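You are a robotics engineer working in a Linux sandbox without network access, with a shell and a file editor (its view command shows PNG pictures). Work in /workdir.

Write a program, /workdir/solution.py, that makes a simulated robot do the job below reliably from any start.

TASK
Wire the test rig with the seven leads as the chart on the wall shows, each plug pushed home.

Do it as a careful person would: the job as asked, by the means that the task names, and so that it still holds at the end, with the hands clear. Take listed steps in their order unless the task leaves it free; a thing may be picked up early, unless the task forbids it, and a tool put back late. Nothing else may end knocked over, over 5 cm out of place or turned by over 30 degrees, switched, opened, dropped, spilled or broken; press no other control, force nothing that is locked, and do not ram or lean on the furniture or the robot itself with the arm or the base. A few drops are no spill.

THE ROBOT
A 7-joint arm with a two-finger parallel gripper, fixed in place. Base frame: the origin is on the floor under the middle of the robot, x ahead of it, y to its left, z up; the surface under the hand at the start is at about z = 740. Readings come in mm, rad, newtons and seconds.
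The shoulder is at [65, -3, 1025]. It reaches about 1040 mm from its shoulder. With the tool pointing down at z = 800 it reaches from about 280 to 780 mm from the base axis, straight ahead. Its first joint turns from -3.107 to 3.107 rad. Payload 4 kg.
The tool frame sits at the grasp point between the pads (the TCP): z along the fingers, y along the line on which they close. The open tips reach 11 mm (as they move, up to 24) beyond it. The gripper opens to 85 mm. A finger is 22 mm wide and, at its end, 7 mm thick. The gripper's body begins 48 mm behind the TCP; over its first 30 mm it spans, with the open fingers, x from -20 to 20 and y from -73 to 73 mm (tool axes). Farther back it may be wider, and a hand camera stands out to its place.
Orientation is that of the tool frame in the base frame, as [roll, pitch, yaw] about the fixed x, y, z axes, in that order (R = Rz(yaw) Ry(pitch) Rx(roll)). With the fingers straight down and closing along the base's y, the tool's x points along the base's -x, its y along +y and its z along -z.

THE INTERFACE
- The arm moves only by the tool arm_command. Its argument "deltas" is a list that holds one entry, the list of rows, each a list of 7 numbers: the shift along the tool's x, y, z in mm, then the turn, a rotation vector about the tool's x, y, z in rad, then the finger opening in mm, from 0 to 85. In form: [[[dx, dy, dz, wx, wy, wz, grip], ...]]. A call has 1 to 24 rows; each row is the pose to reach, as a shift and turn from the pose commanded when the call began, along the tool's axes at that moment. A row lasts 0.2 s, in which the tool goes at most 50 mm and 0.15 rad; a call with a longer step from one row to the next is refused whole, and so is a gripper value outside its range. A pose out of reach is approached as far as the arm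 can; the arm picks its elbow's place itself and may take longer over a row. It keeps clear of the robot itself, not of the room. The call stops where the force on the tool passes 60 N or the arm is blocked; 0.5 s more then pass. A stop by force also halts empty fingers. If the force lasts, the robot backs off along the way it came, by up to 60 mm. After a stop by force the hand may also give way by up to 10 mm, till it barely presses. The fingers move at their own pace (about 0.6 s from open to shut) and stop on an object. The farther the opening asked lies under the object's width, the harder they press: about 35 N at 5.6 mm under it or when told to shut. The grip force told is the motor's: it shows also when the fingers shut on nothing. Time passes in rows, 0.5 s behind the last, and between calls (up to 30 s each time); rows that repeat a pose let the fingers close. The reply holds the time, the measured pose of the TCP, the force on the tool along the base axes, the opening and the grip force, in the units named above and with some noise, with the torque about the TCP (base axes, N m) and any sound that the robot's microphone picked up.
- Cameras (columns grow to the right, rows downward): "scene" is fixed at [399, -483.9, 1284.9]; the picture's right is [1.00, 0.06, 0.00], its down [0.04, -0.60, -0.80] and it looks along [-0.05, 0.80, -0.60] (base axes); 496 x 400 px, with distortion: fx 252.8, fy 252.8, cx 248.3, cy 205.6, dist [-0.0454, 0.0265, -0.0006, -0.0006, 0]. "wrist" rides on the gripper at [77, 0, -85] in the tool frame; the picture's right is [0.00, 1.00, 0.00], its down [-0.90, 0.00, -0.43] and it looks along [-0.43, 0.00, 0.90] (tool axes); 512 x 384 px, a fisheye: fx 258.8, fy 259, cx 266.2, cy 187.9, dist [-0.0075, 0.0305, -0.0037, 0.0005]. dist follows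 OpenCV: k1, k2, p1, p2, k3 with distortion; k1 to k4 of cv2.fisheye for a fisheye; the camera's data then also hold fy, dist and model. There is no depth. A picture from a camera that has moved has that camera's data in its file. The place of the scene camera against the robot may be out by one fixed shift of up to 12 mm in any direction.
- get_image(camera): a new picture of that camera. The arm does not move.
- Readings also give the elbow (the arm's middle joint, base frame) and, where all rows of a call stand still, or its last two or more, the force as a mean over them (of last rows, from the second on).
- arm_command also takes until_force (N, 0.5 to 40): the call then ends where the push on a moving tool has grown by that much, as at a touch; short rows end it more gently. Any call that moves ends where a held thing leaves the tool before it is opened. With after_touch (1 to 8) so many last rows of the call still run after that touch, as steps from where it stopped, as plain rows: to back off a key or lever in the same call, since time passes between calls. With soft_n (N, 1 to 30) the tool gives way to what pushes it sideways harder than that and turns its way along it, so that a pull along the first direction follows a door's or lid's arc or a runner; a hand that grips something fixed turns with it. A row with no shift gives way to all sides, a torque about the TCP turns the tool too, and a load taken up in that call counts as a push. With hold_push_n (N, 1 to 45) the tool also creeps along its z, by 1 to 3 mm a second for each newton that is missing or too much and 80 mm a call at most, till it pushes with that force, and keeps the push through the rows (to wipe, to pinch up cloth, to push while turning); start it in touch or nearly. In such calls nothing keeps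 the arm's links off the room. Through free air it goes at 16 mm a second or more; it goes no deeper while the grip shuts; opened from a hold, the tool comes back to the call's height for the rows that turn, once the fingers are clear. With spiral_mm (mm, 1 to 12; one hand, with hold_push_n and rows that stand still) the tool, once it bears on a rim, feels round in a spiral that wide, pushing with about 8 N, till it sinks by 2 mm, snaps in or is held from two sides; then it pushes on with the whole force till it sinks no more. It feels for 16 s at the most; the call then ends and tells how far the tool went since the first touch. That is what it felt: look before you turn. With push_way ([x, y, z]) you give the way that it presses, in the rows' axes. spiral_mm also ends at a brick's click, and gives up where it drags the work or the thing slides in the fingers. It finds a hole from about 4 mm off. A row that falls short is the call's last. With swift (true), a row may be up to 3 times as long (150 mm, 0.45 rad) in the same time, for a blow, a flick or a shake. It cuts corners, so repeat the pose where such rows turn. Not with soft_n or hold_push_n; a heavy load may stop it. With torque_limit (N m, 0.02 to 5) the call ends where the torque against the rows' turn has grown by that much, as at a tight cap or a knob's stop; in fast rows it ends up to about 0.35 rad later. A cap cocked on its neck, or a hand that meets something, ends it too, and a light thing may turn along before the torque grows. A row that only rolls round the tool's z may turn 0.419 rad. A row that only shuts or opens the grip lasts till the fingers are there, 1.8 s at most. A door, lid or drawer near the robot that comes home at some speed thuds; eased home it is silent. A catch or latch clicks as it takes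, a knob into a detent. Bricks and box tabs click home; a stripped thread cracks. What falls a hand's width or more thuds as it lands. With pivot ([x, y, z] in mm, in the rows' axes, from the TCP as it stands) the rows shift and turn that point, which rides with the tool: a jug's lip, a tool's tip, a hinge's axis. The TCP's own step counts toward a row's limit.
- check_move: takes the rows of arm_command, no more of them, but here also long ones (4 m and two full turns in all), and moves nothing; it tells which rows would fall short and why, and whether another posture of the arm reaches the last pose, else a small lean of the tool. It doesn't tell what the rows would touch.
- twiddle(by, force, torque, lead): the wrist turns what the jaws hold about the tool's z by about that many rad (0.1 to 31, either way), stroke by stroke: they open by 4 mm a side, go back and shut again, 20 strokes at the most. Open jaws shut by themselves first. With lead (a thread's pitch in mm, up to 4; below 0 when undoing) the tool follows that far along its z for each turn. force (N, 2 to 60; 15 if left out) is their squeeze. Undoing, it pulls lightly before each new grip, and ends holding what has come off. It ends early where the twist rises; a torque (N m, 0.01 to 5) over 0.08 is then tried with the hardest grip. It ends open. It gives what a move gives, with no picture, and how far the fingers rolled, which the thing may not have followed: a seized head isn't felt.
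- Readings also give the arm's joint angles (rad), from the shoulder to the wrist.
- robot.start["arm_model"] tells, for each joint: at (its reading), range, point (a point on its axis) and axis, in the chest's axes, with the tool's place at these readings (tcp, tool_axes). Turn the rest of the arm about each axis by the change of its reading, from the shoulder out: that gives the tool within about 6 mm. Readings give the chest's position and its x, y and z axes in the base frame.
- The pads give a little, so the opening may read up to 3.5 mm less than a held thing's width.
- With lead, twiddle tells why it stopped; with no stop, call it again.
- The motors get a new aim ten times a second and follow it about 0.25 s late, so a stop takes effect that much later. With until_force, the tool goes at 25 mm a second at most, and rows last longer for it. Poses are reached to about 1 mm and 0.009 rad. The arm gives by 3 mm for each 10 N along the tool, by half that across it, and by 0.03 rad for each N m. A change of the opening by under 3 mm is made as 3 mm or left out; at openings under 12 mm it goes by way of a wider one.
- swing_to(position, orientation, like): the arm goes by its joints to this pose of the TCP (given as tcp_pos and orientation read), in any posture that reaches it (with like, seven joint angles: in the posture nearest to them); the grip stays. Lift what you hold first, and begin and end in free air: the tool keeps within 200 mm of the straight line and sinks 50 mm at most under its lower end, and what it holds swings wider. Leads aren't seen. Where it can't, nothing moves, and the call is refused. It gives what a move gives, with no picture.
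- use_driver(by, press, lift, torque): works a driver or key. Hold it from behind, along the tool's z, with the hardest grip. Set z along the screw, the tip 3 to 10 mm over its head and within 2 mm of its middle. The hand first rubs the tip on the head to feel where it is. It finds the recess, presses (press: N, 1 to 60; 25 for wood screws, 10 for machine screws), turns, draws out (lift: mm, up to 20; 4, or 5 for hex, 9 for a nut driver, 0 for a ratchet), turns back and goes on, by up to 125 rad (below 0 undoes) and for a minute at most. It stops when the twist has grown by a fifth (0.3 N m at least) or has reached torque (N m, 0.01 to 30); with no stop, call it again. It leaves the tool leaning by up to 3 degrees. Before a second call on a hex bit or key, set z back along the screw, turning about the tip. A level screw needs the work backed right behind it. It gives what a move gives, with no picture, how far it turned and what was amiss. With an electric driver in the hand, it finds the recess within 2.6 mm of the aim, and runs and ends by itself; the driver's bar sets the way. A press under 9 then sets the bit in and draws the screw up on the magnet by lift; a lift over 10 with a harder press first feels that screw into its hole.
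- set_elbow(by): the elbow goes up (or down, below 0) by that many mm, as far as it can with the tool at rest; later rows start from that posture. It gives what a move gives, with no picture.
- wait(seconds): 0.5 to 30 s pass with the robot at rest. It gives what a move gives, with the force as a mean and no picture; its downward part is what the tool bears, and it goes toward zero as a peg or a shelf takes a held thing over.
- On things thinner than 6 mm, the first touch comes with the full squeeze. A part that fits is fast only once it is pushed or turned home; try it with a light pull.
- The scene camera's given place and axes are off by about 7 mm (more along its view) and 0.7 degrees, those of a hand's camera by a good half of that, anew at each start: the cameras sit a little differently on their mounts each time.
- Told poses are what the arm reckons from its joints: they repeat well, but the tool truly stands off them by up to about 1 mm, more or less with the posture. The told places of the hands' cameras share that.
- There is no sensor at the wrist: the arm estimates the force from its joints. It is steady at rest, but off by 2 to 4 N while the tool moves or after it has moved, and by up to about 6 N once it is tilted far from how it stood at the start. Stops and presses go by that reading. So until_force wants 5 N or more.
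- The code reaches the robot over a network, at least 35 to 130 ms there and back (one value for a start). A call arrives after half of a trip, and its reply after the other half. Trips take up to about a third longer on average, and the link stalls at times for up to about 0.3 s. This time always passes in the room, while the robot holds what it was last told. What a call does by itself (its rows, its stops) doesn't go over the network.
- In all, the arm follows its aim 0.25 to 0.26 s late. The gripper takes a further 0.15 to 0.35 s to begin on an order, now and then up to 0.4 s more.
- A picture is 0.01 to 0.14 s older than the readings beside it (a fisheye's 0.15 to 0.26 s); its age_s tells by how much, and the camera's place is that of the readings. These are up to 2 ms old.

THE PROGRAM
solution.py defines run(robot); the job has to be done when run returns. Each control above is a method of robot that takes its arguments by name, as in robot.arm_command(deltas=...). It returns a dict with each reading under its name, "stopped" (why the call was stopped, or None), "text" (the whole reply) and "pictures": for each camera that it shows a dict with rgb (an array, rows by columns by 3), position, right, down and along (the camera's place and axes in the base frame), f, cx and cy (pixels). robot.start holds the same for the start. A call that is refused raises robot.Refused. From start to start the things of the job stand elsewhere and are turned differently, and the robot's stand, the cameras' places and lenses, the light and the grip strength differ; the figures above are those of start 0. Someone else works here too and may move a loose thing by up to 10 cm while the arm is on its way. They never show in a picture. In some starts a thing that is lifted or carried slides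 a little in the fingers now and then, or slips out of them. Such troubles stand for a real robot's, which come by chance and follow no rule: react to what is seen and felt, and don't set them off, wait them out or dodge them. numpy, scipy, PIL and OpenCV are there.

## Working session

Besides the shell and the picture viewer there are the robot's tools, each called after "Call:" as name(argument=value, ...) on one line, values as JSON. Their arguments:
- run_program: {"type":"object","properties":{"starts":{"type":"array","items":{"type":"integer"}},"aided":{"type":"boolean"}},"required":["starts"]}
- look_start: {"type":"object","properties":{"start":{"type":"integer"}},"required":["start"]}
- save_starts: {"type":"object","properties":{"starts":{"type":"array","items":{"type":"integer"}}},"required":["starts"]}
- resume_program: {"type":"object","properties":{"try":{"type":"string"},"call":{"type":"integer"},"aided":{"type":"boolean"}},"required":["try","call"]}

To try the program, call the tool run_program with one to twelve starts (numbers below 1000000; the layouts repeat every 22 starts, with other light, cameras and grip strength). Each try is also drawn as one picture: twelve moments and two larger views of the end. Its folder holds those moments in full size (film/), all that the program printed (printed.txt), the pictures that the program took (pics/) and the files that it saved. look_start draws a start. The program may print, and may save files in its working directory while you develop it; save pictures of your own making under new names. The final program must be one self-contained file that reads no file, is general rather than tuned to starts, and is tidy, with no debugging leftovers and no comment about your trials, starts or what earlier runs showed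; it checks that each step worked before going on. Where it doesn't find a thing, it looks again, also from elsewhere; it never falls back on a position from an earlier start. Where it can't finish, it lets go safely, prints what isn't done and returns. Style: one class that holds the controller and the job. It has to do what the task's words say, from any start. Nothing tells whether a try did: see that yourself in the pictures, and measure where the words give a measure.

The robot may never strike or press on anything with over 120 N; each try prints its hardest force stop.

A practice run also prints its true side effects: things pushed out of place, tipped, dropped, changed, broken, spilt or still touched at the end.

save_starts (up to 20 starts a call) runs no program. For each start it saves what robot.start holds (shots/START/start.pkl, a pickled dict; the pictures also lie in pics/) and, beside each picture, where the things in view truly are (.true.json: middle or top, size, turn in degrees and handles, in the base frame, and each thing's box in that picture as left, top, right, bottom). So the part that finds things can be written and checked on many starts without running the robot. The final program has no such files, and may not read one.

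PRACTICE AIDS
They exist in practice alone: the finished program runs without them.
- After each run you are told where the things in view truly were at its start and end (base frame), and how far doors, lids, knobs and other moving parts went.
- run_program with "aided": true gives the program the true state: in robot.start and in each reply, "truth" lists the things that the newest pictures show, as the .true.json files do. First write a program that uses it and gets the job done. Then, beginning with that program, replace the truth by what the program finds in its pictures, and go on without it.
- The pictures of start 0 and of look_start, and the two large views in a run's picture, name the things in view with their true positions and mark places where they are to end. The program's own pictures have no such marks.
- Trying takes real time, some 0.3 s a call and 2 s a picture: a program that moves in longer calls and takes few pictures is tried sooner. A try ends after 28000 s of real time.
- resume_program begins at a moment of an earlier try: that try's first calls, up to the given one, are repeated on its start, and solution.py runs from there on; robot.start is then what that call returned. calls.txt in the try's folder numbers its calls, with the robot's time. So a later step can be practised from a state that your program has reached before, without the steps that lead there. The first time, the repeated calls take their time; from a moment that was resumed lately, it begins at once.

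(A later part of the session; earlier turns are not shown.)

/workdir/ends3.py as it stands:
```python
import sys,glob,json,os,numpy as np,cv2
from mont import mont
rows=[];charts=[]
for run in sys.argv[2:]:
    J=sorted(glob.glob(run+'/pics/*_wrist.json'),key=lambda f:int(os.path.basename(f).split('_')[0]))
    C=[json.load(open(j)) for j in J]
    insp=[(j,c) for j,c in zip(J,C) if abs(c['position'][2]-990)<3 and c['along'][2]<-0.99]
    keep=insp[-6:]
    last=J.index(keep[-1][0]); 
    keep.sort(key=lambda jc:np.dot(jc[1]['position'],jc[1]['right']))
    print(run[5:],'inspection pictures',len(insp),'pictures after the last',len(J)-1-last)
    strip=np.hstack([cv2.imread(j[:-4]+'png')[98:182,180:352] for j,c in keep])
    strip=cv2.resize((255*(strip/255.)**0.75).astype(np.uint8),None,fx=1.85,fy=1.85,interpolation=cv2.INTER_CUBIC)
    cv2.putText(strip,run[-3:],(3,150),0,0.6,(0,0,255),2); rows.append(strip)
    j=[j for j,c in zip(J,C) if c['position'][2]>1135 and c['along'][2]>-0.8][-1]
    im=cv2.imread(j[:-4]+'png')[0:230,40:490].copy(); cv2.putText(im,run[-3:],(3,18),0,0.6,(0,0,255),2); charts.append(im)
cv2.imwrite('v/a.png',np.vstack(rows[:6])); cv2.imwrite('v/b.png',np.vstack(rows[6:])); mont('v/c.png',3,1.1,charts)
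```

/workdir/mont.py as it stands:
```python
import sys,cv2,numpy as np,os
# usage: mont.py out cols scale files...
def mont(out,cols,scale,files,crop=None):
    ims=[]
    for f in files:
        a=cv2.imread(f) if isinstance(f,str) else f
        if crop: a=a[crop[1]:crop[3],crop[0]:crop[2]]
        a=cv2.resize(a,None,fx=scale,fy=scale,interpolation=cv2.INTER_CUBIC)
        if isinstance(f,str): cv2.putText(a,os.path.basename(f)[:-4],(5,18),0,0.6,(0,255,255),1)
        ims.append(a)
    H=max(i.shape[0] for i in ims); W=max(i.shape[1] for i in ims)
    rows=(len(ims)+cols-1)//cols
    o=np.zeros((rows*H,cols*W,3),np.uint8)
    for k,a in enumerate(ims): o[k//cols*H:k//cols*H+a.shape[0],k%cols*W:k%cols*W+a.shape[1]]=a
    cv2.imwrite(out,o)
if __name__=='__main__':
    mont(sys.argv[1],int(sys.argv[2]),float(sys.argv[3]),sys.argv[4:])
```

Call:
run_program(starts=[183,185,186,187,189,190,191,192,194,195,196,198])

```text
start 183: the program ran to its end; ended at 788 s after 379 calls; force stops 0; side effects: none; picture: runs/043_start183/film.png
truly, at the start (base frame, mm): red power lead middle [453.0, 166.0, 745.0]; red power plug middle [541.0, 239.0, 746.0], turned -64.0 degrees; red power plug middle [562.0, 196.0, 746.0], turned -64.0 degrees; yellow network lead middle [359.0, 223.0, 743.0]; yellow network plug middle [471.0, 190.0, 747.0], turned -118.0 degrees; yellow network plug middle [449.0, 148.0, 747.0], turned -118.0 degrees; red power lead middle [426.0, -11.0, 748.0]; red power plug middle [528.0, 45.0, 746.0], turned -82.0 degrees; red power plug middle [534.0, -2.0, 746.0], turned -82.0 degrees; blue usb lead middle [360.0, 36.0, 743.0]; blue usb plug middle [465.0, -11.0, 746.0], turned -126.0 degrees; blue usb plug middle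 [437.0, -50.0, 746.0], turned -126.0 degrees; black video lead middle [393.0, -211.0, 743.0]; black video plug middle [496.0, -162.0, 746.0], turned -76.0 degrees; black video plug middle [510.0, -208.0, 746.0], turned -76.0 degrees; green audio lead middle [367.0, -282.0, 742.0]
truly, at the end (base frame, mm): red power lead middle [461.0, 237.0, 762.0]; red power plug middle [570.0, 302.0, 780.0], turned -90.0 degrees; red power plug middle [570.0, 175.0, 780.0], turned -90.0 degrees; yellow network lead middle [471.0, 147.0, 763.0]; yellow network plug middle [571.0, 253.0, 780.0], turned -90.0 degrees; yellow network plug middle [571.0, 42.0, 780.0], turned -90.0 degrees; red power lead middle [476.0, 21.0, 764.0]; red power plug middle [570.0, 122.0, 780.0], turned -90.0 degrees; red power plug middle [570.0, -5.0, 780.0], turned -90.0 degrees; blue usb lead middle [466.0, -120.0, 760.0]; blue usb plug middle [569.0, -53.0, 780.0], turned -90.0 degrees; blue usb plug middle [569.0, -213.0, 780.0], turned -90.0 degrees; black video lead middle [464.0, -181.0, 762.0]; black video plug middle [569.0, -102.0, 780.0], turned -90.0 degrees; black video plug middle [569.0, -261.0, 780.0], turned -90.0 degrees; green audio lead middle [473.0, -264.0, 767.0]
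All seven leads are plugged in.

start 185: the program ran to its end; ended at 775 s after 388 calls; force stops 0; side effects: none; picture: runs/043_start185/film.png
truly, at the start (base frame, mm): red power lead middle [344.0, 337.0, 743.0]; red power plug middle [459.0, 323.0, 746.0], turned -109.0 degrees; red power plug middle [443.0, 278.0, 746.0], turned -109.0 degrees; yellow network lead middle [488.0, 241.0, 744.0]; yellow network plug middle [608.0, 249.0, 747.0], turned -113.0 degrees; yellow network plug middle [589.0, 205.0, 747.0], turned -113.0 degrees; red power lead middle [486.0, 170.0, 743.0]; red power plug middle [599.0, 142.0, 746.0], turned -116.0 degrees; red power plug middle [578.0, 99.0, 746.0], turned -116.0 degrees; blue usb lead middle [380.0, -10.0, 743.0]; blue usb plug middle [489.0, 28.0, 746.0], turned -83.0 degrees; blue usb plug middle [495.0, -20.0, 746.0], turned -83.0 degrees; black video lead middle [490.0, -157.0, 743.0]; black video plug middle [587.0, -96.0, 746.0], turned -70.0 degrees; black video plug middle [604.0, -141.0, 746.0], turned -70.0 degrees; green audio lead middle [486.0, -312.0, 742.0]
truly, at the end (base frame, mm): red power lead middle [511.0, 289.0, 762.0]; red power plug middle [620.0, 352.0, 780.0], turned -90.0 degrees; red power plug middle [619.0, 225.0, 780.0], turned -90.0 degrees; yellow network lead middle [525.0, 182.0, 762.0]; yellow network plug middle [621.0, 303.0, 780.0], turned -90.0 degrees; yellow network plug middle [621.0, 92.0, 780.0], turned -90.0 degrees; red power lead middle [517.0, 133.0, 762.0]; red power plug middle [620.0, 172.0, 780.0], turned -90.0 degrees; red power plug middle [620.0, 45.0, 780.0], turned -90.0 degrees; blue usb lead middle [514.0, -81.0,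 761.0]; blue usb plug middle [619.0, -3.0, 780.0], turned -90.0 degrees; blue usb plug middle [619.0, -163.0, 780.0], turned -90.0 degrees; black video lead middle [514.0, -130.0, 762.0]; black video plug middle [619.0, -52.0, 780.0], turned -88.0 degrees; black video plug middle [619.0, -211.0, 780.0], turned -90.0 degrees; green audio lead middle [526.0, -213.0, 767.0]
All seven leads are plugged in.

start 186: the program ran to its end; ended at 705 s after 357 calls; force stops 0; side effects: none; picture: runs/043_start186/film.png
truly, at the start (base frame, mm): red power lead middle [98.0, 531.0, 743.0]; red power plug middle [164.0, 626.0, 746.0], turned -47.0 degrees; red power plug middle [197.0, 591.0, 746.0], turned -47.0 degrees; yellow network lead middle [246.0, 511.0, 743.0]; yellow network plug middle [315.0, 605.0, 747.0], turned -48.0 degrees; yellow network plug middle [347.0, 569.0, 747.0], turned -48.0 degrees; red power lead middle [347.0, 387.0, 743.0]; red power plug middle [379.0, 499.0, 746.0], turned -28.0 degrees; red power plug middle [421.0, 476.0, 746.0], turned -28.0 degrees; blue usb lead middle [429.0, 313.0, 743.0]; blue usb plug middle [444.0, 427.0, 746.0], turned -21.0 degrees; blue usb plug middle [490.0, 412.0, 746.0], turned -20.0 degrees; black video lead middle [434.0, 245.0, 744.0]; black video plug middle [537.0, 298.0, 746.0], turned -74.0 degrees; black video plug middle [547.0, 256.0, 746.0], turned -72.0 degrees; green audio lead middle [536.0, 97.0, 742.0]
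truly, at the end (base frame, mm): red power lead middle [228.0, 566.0, 761.0]; red power plug middle [260.0, 687.0, 780.0], turned -45.0 degrees; red power plug middle [350.0, 597.0, 780.0], turned -45.0 degrees; yellow network lead middle [300.0, 508.0, 766.0]; yellow network plug middle [296.0, 654.0, 780.0], turned -45.0 degrees; yellow network plug middle [445.0, 505.0, 780.0], turned -45.0 degrees; red power lead middle [356.0, 438.0, 761.0]; red power plug middle [387.0, 560.0, 780.0], turned -45.0 degrees; red power plug middle [477.0, 470.0, 780.0], turned -45.0 degrees; blue usb lead middle [493.0, 304.0, 762.0]; blue usb plug middle [511.0, 436.0, 780.0], turned -45.0 degrees; blue usb plug middle [624.0, 323.0, 780.0], turned -45.0 degrees; black video lead middle [527.0, 270.0, 761.0]; black video plug middle [545.0, 401.0, 780.0], turned -45.0 degrees; black video plug middle [658.0, 289.0, 780.0], turned -45.0 degrees; green audio lead middle [593.0, 219.0, 767.0]
All seven leads are plugged in.

start 187: the program ran to its end; ended at 819 s after 404 calls; force stops 0; side effects: none; picture: runs/043_start187/film.png
truly, at the start (base frame, mm): red power lead middle [119.0, 553.0, 743.0]; red power plug middle [167.0, 659.0, 746.0], turned -38.0 degrees; red power plug middle [204.0, 630.0, 746.0], turned -38.0 degrees; yellow network lead middle [132.0, 505.0, 745.0]; yellow network plug middle [243.0, 531.0, 747.0], turned -86.0 degrees; yellow network plug middle [246.0, 509.0, 747.0], turned -78.0 degrees; red power lead middle [304.0, 428.0, 743.0]; red power plug middle [354.0, 513.0, 746.0], turned -17.0 degrees; red power plug middle [400.0, 499.0, 746.0], turned -17.0 degrees; blue usb lead middle [291.0, 351.0, 743.0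]; blue usb plug middle [364.0, 441.0, 746.0], turned -52.0 degrees; blue usb plug middle [394.0, 403.0, 746.0], turned -52.0 degrees; black video lead middle [386.0, 309.0, 743.0]; black video plug middle [486.0, 366.0, 746.0], turned -72.0 degrees; black video plug middle [501.0, 321.0, 746.0], turned -72.0 degrees; green audio lead middle [468.0, 139.0, 742.0]
truly, at the end (base frame, mm): red power lead middle [192.0, 601.0, 760.0]; red power plug middle [225.0, 722.0, 780.0], turned -45.0 degrees; red power plug middle [314.0, 633.0, 780.0], turned -45.0 degrees; yellow network lead middle [264.0, 543.0, 764.0]; yellow network plug middle [260.0, 689.0, 780.0], turned -45.0 degrees; yellow network plug middle [410.0, 540.0, 780.0], turned -45.0 degrees; red power lead middle [307.0, 497.0, 761.0]; red power plug middle [352.0, 595.0, 780.0], turned -45.0 degrees; red power plug middle [442.0, 505.0, 780.0], turned -45.0 degrees; blue usb lead middle [459.0, 338.0, 763.0]; blue usb plug middle [475.0, 471.0, 780.0], turned -45.0 degrees; blue usb plug middle [589.0, 358.0, 780.0], turned -45.0 degrees; black video lead middle [491.0, 306.0, 762.0]; black video plug middle [510.0, 437.0, 780.0], turned -45.0 degrees; black video plug middle [622.0, 324.0, 780.0], turned -46.0 degrees; green audio lead middle [557.0, 253.0, 767.0]
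All seven leads are plugged in.

start 189: the program ran to its end; ended at 3568 s after 1771 calls; force stops 0; side effects: none; picture: runs/043_start189/film.png
truly, at the start (base frame, mm): red power lead middle [313.0, 193.0, 743.0]; red power plug middle [423.0, 230.0, 746.0], turned -83.0 degrees; red power plug middle [429.0, 182.0, 746.0], turned -83.0 degrees; yellow network lead middle [347.0, 104.0, 743.0]; yellow network plug middle [458.0, 140.0, 747.0], turned -84.0 degrees; yellow network plug middle [463.0, 92.0, 747.0], turned -84.0 degrees; red power lead middle [383.0, -22.0, 744.0]; red power plug middle [479.0, 44.0, 747.0], turned -67.0 degrees; red power plug middle [496.0, -2.0, 746.0], turned -66.0 degrees; blue usb lead middle [360.0, -18.0, 744.0]; blue usb plug middle [463.0, -75.0, 747.0], turned -130.0 degrees; blue usb plug middle [430.0, -106.0, 746.0], turned -129.0 degrees; black video lead middle [392.0, -195.0, 743.0]; black video plug middle [505.0, -218.0, 746.0], turned -113.0 degrees; black video plug middle [486.0, -262.0, 746.0], turned -113.0 degrees; green audio lead middle [422.0, -386.0, 742.0]
truly, at the end (base frame, mm): red power lead middle [461.0, 189.0, 761.0]; red power plug middle [570.0, 252.0, 780.0], turned -90.0 degrees; red power plug middle [570.0, 125.0, 780.0], turned -90.0 degrees; yellow network lead middle [471.0, 99.0, 761.0]; yellow network plug middle [571.0, 203.0, 780.0], turned -88.0 degrees; yellow network plug middle [571.0, -7.0, 780.0], turned -91.0 degrees; red power lead middle [508.0, -52.0, 779.0]; red power plug middle [569.0, 71.0, 780.0], turned -87.0 degrees; red power plug middle [569.0, -55.0, 780.0], turned -90.0 degrees; blue usb lead middle [501.0, -145.0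, 770.0]; blue usb plug middle [569.0, -103.0, 780.0], turned -89.0 degrees; blue usb plug middle [569.0, -263.0, 781.0], turned -91.0 degrees; black video lead middle [464.0, -234.0, 760.0]; black video plug middle [569.0, -152.0, 779.0], turned -88.0 degrees; black video plug middle [569.0, -311.0, 780.0], turned -90.0 degrees; green audio lead middle [475.0, -306.0, 762.0]
Setback: a blue plug was not found
Setback: a plug gave way in the fingers
Setback: a plug gave way in the fingers
Setback: a plug gave way in the fingers
Setback: a plug gave way in the fingers
All seven leads are plugged in.

start 190: the program ran to its end; ended at 927 s after 457 calls; force stops 0; side effects: none; picture: runs/043_start190/film.png
truly, at the start (base frame, mm): red power lead middle [81.0, 446.0, 743.0]; red power plug middle [140.0, 546.0, 746.0], turned -43.0 degrees; red power plug middle [176.0, 513.0, 746.0], turned -43.0 degrees; yellow network lead middle [282.0, 401.0, 743.0]; yellow network plug middle [319.0, 491.0, 747.0], turned -9.0 degrees; yellow network plug middle [367.0, 484.0, 747.0], turned -9.0 degrees; red power lead middle [225.0, 304.0, 743.0]; red power plug middle [309.0, 383.0, 746.0], turned -59.0 degrees; red power plug middle [334.0, 342.0, 746.0], turned -59.0 degrees; blue usb lead middle [348.0, 248.0, 743.0]; blue usb plug middle [415.0, 342.0, 746.0], turned -47.0 degrees; blue usb plug middle [447.0, 307.0, 746.0], turned -47.0 degrees; black video lead middle [436.0, 253.0, 743.0]; black video plug middle [513.0, 343.0, 746.0], turned -62.0 degrees; black video plug middle [536.0, 301.0, 746.0], turned -62.0 degrees; green audio lead middle [497.0, 178.0, 742.0]
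truly, at the end (base frame, mm): red power lead middle [192.0, 531.0, 760.0]; red power plug middle [225.0, 652.0, 780.0], turned -45.0 degrees; red power plug middle [314.0, 562.0, 780.0], turned -45.0 degrees; yellow network lead middle [259.0, 481.0, 764.0]; yellow network plug middle [261.0, 618.0, 780.0], turned -44.0 degrees; yellow network plug middle [410.0, 469.0, 780.0], turned -45.0 degrees; red power lead middle [319.0, 404.0, 762.0]; red power plug middle [352.0, 524.0, 780.0], turned -45.0 degrees; red power plug middle [442.0, 435.0, 780.0], turned -45.0 degrees; blue usb lead middle [469.0, 260.0, 764.0]; blue usb plug middle [476.0, 400.0, 780.0], turned -44.0 degrees; blue usb plug middle [589.0, 287.0, 779.0], turned -45.0 degrees; black video lead middle [492.0, 242.0, 762.0]; black video plug middle [510.0, 366.0, 780.0], turned -45.0 degrees; black video plug middle [623.0, 253.0, 780.0], turned -45.0 degrees; green audio lead middle [558.0, 184.0, 767.0]
All seven leads are plugged in.

start 191: the program ran to its end; ended at 946 s after 466 calls; force stops 0; side effects: none; picture: runs/043_start191/film.png
truly, at the start (base frame, mm): red power lead middle [328.0, 171.0, 743.0]; red power plug middle [429.0, 227.0, 746.0], turned -73.0 degrees; red power plug middle [443.0, 182.0, 746.0], turned -73.0 degrees; yellow network lead middle [382.0, 102.0, 743.0]; yellow network plug middle [492.0, 139.0, 747.0], turned -83.0 degrees; yellow network plug middle [498.0, 91.0, 747.0], turned -83.0 degrees; red power lead middle [411.0, -31.0, 743.0]; red power plug middle [521.0, 6.0, 746.0], turned -83.0 degrees; red power plug middle [527.0, -42.0, 746.0], turned -83.0 degrees; blue usb lead middle [429.0, -157.0, 743.0];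 blue usb plug middle [520.0, -86.0, 746.0], turned -64.0 degrees; blue usb plug middle [541.0, -130.0, 746.0], turned -64.0 degrees; black video lead middle [438.0, -228.0, 743.0]; black video plug middle [543.0, -180.0, 746.0], turned -77.0 degrees; black video plug middle [554.0, -227.0, 746.0], turned -77.0 degrees; green audio lead middle [426.0, -346.0, 742.0]
truly, at the end (base frame, mm): red power lead middle [461.0, 190.0, 761.0]; red power plug middle [570.0, 252.0, 780.0], turned -90.0 degrees; red power plug middle [570.0, 125.0, 780.0], turned -90.0 degrees; yellow network lead middle [470.0, 97.0, 766.0]; yellow network plug middle [571.0, 203.0, 780.0], turned -90.0 degrees; yellow network plug middle [571.0, -8.0, 780.0], turned -90.0 degrees; red power lead middle [461.0, 9.0, 761.0]; red power plug middle [570.0, 72.0, 780.0], turned -90.0 degrees; red power plug middle [570.0, -55.0, 780.0], turned -90.0 degrees; blue usb lead middle [465.0, -196.0, 764.0]; blue usb plug middle [569.0, -103.0, 780.0], turned -89.0 degrees; blue usb plug middle [570.0, -263.0, 780.0], turned -90.0 degrees; black video lead middle [465.0, -222.0, 763.0]; black video plug middle [570.0, -152.0, 780.0], turned -90.0 degrees; black video plug middle [569.0, -310.0, 780.0], turned -92.0 degrees; green audio lead middle [473.0, -313.0, 768.0]
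All seven leads are plugged in.

start 192: the program ran to its end; ended at 789 s after 401 calls; force stops 0; side effects: none; picture: runs/043_start192/film.png
truly, at the start (base frame, mm): red power lead middle [151.0, 549.0, 743.0]; red power plug middle [230.0, 634.0, 746.0], turned -55.0 degrees; red power plug middle [258.0, 595.0, 746.0], turned -55.0 degrees; yellow network lead middle [206.0, 502.0, 743.0]; yellow network plug middle [304.0, 568.0, 747.0], turned -68.0 degrees; yellow network plug middle [320.0, 522.0, 747.0], turned -69.0 degrees; red power lead middle [329.0, 389.0, 743.0]; red power plug middle [408.0, 474.0, 746.0], turned -55.0 degrees; red power plug middle [435.0, 434.0, 746.0], turned -55.0 degrees; blue usb lead middle [470.0, 299.0, 743.0]; blue usb plug middle [578.0, 340.0, 746.0], turned -81.0 degrees; blue usb plug middle [585.0, 293.0, 746.0], turned -81.0 degrees; black video lead middle [490.0, 142.0, 743.0]; black video plug middle [488.0, 258.0, 746.0], turned -11.0 degrees; black video plug middle [535.0, 248.0, 746.0], turned -11.0 degrees; green audio lead middle [601.0, 138.0, 748.0]
truly, at the end (base frame, mm): red power lead middle [228.0, 566.0, 761.0]; red power plug middle [350.0, 597.0, 780.0], turned -45.0 degrees; yellow network lead middle [302.0, 506.0, 763.0]; yellow network plug middle [445.0, 505.0, 780.0], turned -45.0 degrees; red power lead middle [355.0, 439.0, 760.0]; red power plug middle [387.0, 560.0, 780.0], turned -45.0 degrees; red power plug middle [477.0, 470.0, 780.0], turned -45.0 degrees; blue usb lead middle [505.0, 297.0, 763.0]; blue usb plug middle [511.0, 436.0, 780.0], turned -44.0 degrees; blue usb plug middle [624.0, 323.0, 780.0], turned -45.0 degrees; black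 video lead middle [521.0, 277.0, 762.0]; black video plug middle [545.0, 401.0, 780.0], turned -45.0 degrees; black video plug middle [658.0, 289.0, 780.0], turned -46.0 degrees; green audio lead middle [593.0, 226.0, 760.0]; green audio plug middle [581.0, 369.0, 780.0], turned -45.0 degrees; green audio plug middle [742.0, 208.0, 779.0], turned -46.0 degrees
All seven leads are plugged in.

start 194: the program ran to its end; ended at 760 s after 376 calls; force stops 0; side effects: none; picture: runs/043_start194/film.png
truly, at the start (base frame, mm): red power lead middle [226.0, 429.0, 743.0]; red power plug middle [285.0, 529.0, 746.0], turned -43.0 degrees; red power plug middle [320.0, 496.0, 746.0], turned -43.0 degrees; yellow network lead middle [252.0, 324.0, 743.0]; yellow network plug middle [306.0, 427.0, 747.0], turned -39.0 degrees; yellow network plug middle [344.0, 397.0, 747.0], turned -39.0 degrees; red power lead middle [338.0, 304.0, 743.0]; red power plug middle [421.0, 385.0, 746.0], turned -58.0 degrees; red power plug middle [447.0, 344.0, 746.0], turned -58.0 degrees; blue usb lead middle [420.0, 197.0, 743.0]; blue usb plug middle [471.0, 300.0, 746.0], turned -39.0 degrees; blue usb plug middle [509.0, 270.0, 746.0], turned -39.0 degrees; black video lead middle [513.0, 137.0, 743.0]; black video plug middle [598.0, 216.0, 746.0], turned -59.0 degrees; black video plug middle [623.0, 175.0, 746.0], turned -59.0 degrees; green audio lead middle [540.0, 10.0, 742.0]
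truly, at the end (base frame, mm): red power lead middle [263.0, 460.0, 760.0]; red power plug middle [295.0, 581.0, 780.0], turned -45.0 degrees; red power plug middle [385.0, 491.0, 780.0], turned -45.0 degrees; yellow network lead middle [335.0, 401.0, 765.0]; yellow network plug middle [331.0, 547.0, 780.0], turned -45.0 degrees; yellow network plug middle [480.0, 398.0, 780.0], turned -46.0 degrees; red power lead middle [391.0, 332.0, 760.0]; red power plug middle [423.0, 454.0, 780.0], turned -45.0 degrees; red power plug middle [512.0, 364.0, 780.0], turned -45.0 degrees; blue usb lead middle [529.0, 198.0, 762.0]; blue usb plug middle [546.0, 330.0, 780.0], turned -44.0 degrees; blue usb plug middle [659.0, 217.0, 780.0], turned -45.0 degrees; black video lead middle [562.0, 164.0, 761.0]; black video plug middle [581.0, 295.0, 780.0], turned -45.0 degrees; black video plug middle [693.0, 183.0, 780.0], turned -46.0 degrees; green audio lead middle [627.0, 113.0, 766.0]
All seven leads are plugged in.

start 195: the program ran to its end; ended at 718 s after 363 calls; force stops 0; side effects: none; picture: runs/043_start195/film.png
truly, at the start (base frame, mm): red power lead middle [150.0, 603.0, 743.0]; red power plug middle [247.0, 667.0, 746.0], turned -69.0 degrees; red power plug middle [265.0, 622.0, 746.0], turned -69.0 degrees; yellow network lead middle [190.0, 438.0, 743.0]; yellow network plug middle [282.0, 511.0, 747.0], turned -63.0 degrees; yellow network plug middle [303.0, 468.0, 747.0], turned -63.0 degrees; red power lead middle [333.0, 369.0, 744.0]; red power plug middle [378.0, 477.0, 746.0], turned -32.0 degrees; red power plug middle [408.0, 452.0, 746.0], turned -32.0 degrees; blue usb lead middle [360.0, 315.0, 744.0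]; blue usb plug middle [437.0, 395.0, 746.0], turned -57.0 degrees; blue usb plug middle [465.0, 370.0, 746.0], turned -53.0 degrees; black video lead middle [429.0, 221.0, 743.0]; black video plug middle [518.0, 295.0, 746.0], turned -62.0 degrees; black video plug middle [540.0, 252.0, 746.0], turned -62.0 degrees; green audio lead middle [583.0, 170.0, 742.0]
truly, at the end (base frame, mm): red power lead middle [228.0, 566.0, 760.0]; red power plug middle [260.0, 687.0, 780.0], turned -45.0 degrees; red power plug middle [350.0, 597.0, 780.0], turned -45.0 degrees; yellow network lead middle [300.0, 508.0, 764.0]; yellow network plug middle [296.0, 654.0, 780.0], turned -45.0 degrees; yellow network plug middle [445.0, 504.0, 780.0], turned -45.0 degrees; red power lead middle [388.0, 423.0, 762.0]; red power plug middle [387.0, 560.0, 780.0], turned -45.0 degrees; red power plug middle [477.0, 470.0, 780.0], turned -45.0 degrees; blue usb lead middle [482.0, 319.0, 765.0]; blue usb plug middle [511.0, 436.0, 780.0], turned -45.0 degrees; blue usb plug middle [624.0, 323.0, 780.0], turned -45.0 degrees; black video lead middle [527.0, 271.0, 761.0]; black video plug middle [546.0, 401.0, 780.0], turned -45.0 degrees; black video plug middle [658.0, 289.0, 780.0], turned -45.0 degrees; green audio lead middle [592.0, 218.0, 766.0]
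All seven leads are plugged in.

start 196: the program ran to its end; ended at 859 s after 432 calls; force stops 0; side effects: none; picture: runs/043_start196/film.png
truly, at the start (base frame, mm): red power lead middle [448.0, 126.0, 743.0]; red power plug middle [544.0, 192.0, 746.0], turned -70.0 degrees; red power plug middle [560.0, 147.0, 746.0], turned -68.0 degrees; yellow network lead middle [434.0, 84.0, 745.0]; yellow network plug middle [548.0, 67.0, 747.0], turned -108.0 degrees; yellow network plug middle [538.0, 35.0, 747.0], turned -104.0 degrees; red power lead middle [501.0, 24.0, 744.0]; red power plug middle [609.0, 33.0, 746.0], turned -88.0 degrees; red power plug middle [610.0, -15.0, 746.0], turned -89.0 degrees; blue usb lead middle [443.0, -47.0, 743.0]; blue usb plug middle [557.0, -58.0, 746.0], turned -108.0 degrees; blue usb plug middle [543.0, -104.0, 746.0], turned -108.0 degrees; black video lead middle [430.0, -340.0, 743.0]; black video plug middle [525.0, -275.0, 746.0], turned -66.0 degrees; black video plug middle [544.0, -319.0, 746.0], turned -67.0 degrees; green audio lead middle [430.0, -419.0, 742.0]
truly, at the end (base frame, mm): red power lead middle [511.0, 136.0, 761.0]; red power plug middle [620.0, 202.0, 780.0], turned -90.0 degrees; red power plug middle [620.0, 75.0, 780.0], turned -90.0 degrees; yellow network lead middle [522.0, 46.0, 760.0]; yellow network plug middle [621.0, 153.0, 780.0], turned -89.0 degrees; yellow network plug middle [621.0, -58.0, 780.0], turned -90.0 degrees; red power lead middle [526.0, -29.0, 773.0]; red power plug middle [619.0, 22.0, 781.0], turned 90.0 degrees; red power plug middle [620.0, -105.0, 780.0], turned 90.0 degrees; blue usb lead middle [514.0, -233.0, 762.0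]; blue usb plug middle [620.0, -153.0, 780.0], turned -90.0 degrees; blue usb plug middle [620.0, -313.0, 780.0], turned -90.0 degrees; black video lead middle [514.0, -282.0, 762.0]; black video plug middle [619.0, -202.0, 780.0], turned -89.0 degrees; black video plug middle [620.0, -361.0, 780.0], turned -90.0 degrees; green audio lead middle [523.0, -364.0, 767.0]
All seven leads are plugged in.

start 198: the program ran to its end; ended at 1039 s after 485 calls; force stops 0; side effects: none; picture: runs/043_start198/film.png
truly, at the start (base frame, mm): red power lead middle [156.0, 491.0, 743.0]; red power plug middle [207.0, 598.0, 746.0], turned -38.0 degrees; red power plug middle [244.0, 564.0, 747.0], turned -36.0 degrees; yellow network lead middle [245.0, 503.0, 744.0]; yellow network plug middle [341.0, 569.0, 747.0], turned -67.0 degrees; yellow network plug middle [359.0, 525.0, 747.0], turned -67.0 degrees; red power lead middle [344.0, 332.0, 744.0]; red power plug middle [403.0, 434.0, 746.0], turned -38.0 degrees; red power plug middle [429.0, 405.0, 746.0], turned -39.0 degrees; blue usb lead middle [364.0, 279.0, 744.0]; blue usb plug middle [461.0, 341.0, 746.0], turned -66.0 degrees; blue usb plug middle [477.0, 298.0, 746.0], turned -71.0 degrees; black video lead middle [524.0, 197.0, 743.0]; black video plug middle [576.0, 300.0, 746.0], turned -38.0 degrees; black video plug middle [614.0, 270.0, 746.0], turned -38.0 degrees; green audio lead middle [613.0, 134.0, 742.0]
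truly, at the end (base frame, mm): red power lead middle [275.0, 522.0, 761.0]; red power plug middle [296.0, 651.0, 780.0], turned -44.0 degrees; red power plug middle [385.0, 562.0, 780.0], turned -45.0 degrees; yellow network lead middle [336.0, 472.0, 761.0]; yellow network plug middle [331.0, 618.0, 780.0], turned -44.0 degrees; yellow network plug middle [480.0, 469.0, 780.0], turned -46.0 degrees; red power lead middle [408.0, 392.0, 761.0]; red power plug middle [423.0, 524.0, 780.0], turned -45.0 degrees; red power plug middle [512.0, 435.0, 780.0], turned -45.0 degrees; blue usb lead middle [513.0, 297.0, 767.0]; blue usb plug middle [546.0, 401.0, 780.0], turned -45.0 degrees; blue usb plug middle [659.0, 287.0, 780.0], turned -45.0 degrees; black video lead middle [563.0, 235.0, 761.0]; black video plug middle [581.0, 366.0, 780.0], turned -45.0 degrees; black video plug middle [693.0, 253.0, 780.0], turned -45.0 degrees; green audio lead middle [626.0, 183.0, 764.0]
All seven leads are plugged in.
```

```bash
cd /workdir && python3 ends3.py x runs/043_start*
```

```text
043_start183 inspection pictures 6 pictures after the last 1
043_start185 inspection pictures 12 pictures after the last 1
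043_start186 inspection pictures 9 pictures after the last 1
043_start187 inspection pictures 6 pictures after the last 1
043_start189 inspection pictures 42 pictures after the last 1
043_start190 inspection pictures 12 pictures after the last 1
043_start191 inspection pictures 12 pictures after the last 1
043_start192 inspection pictures 12 pictures after the last 1
043_start194 inspection pictures 6 pictures after the last 1
043_start195 inspection pictures 6 pictures after the last 1
043_start196 inspection pictures 6 pictures after the last 1
043_start198 inspection pictures 6 pictures after the last 1
```

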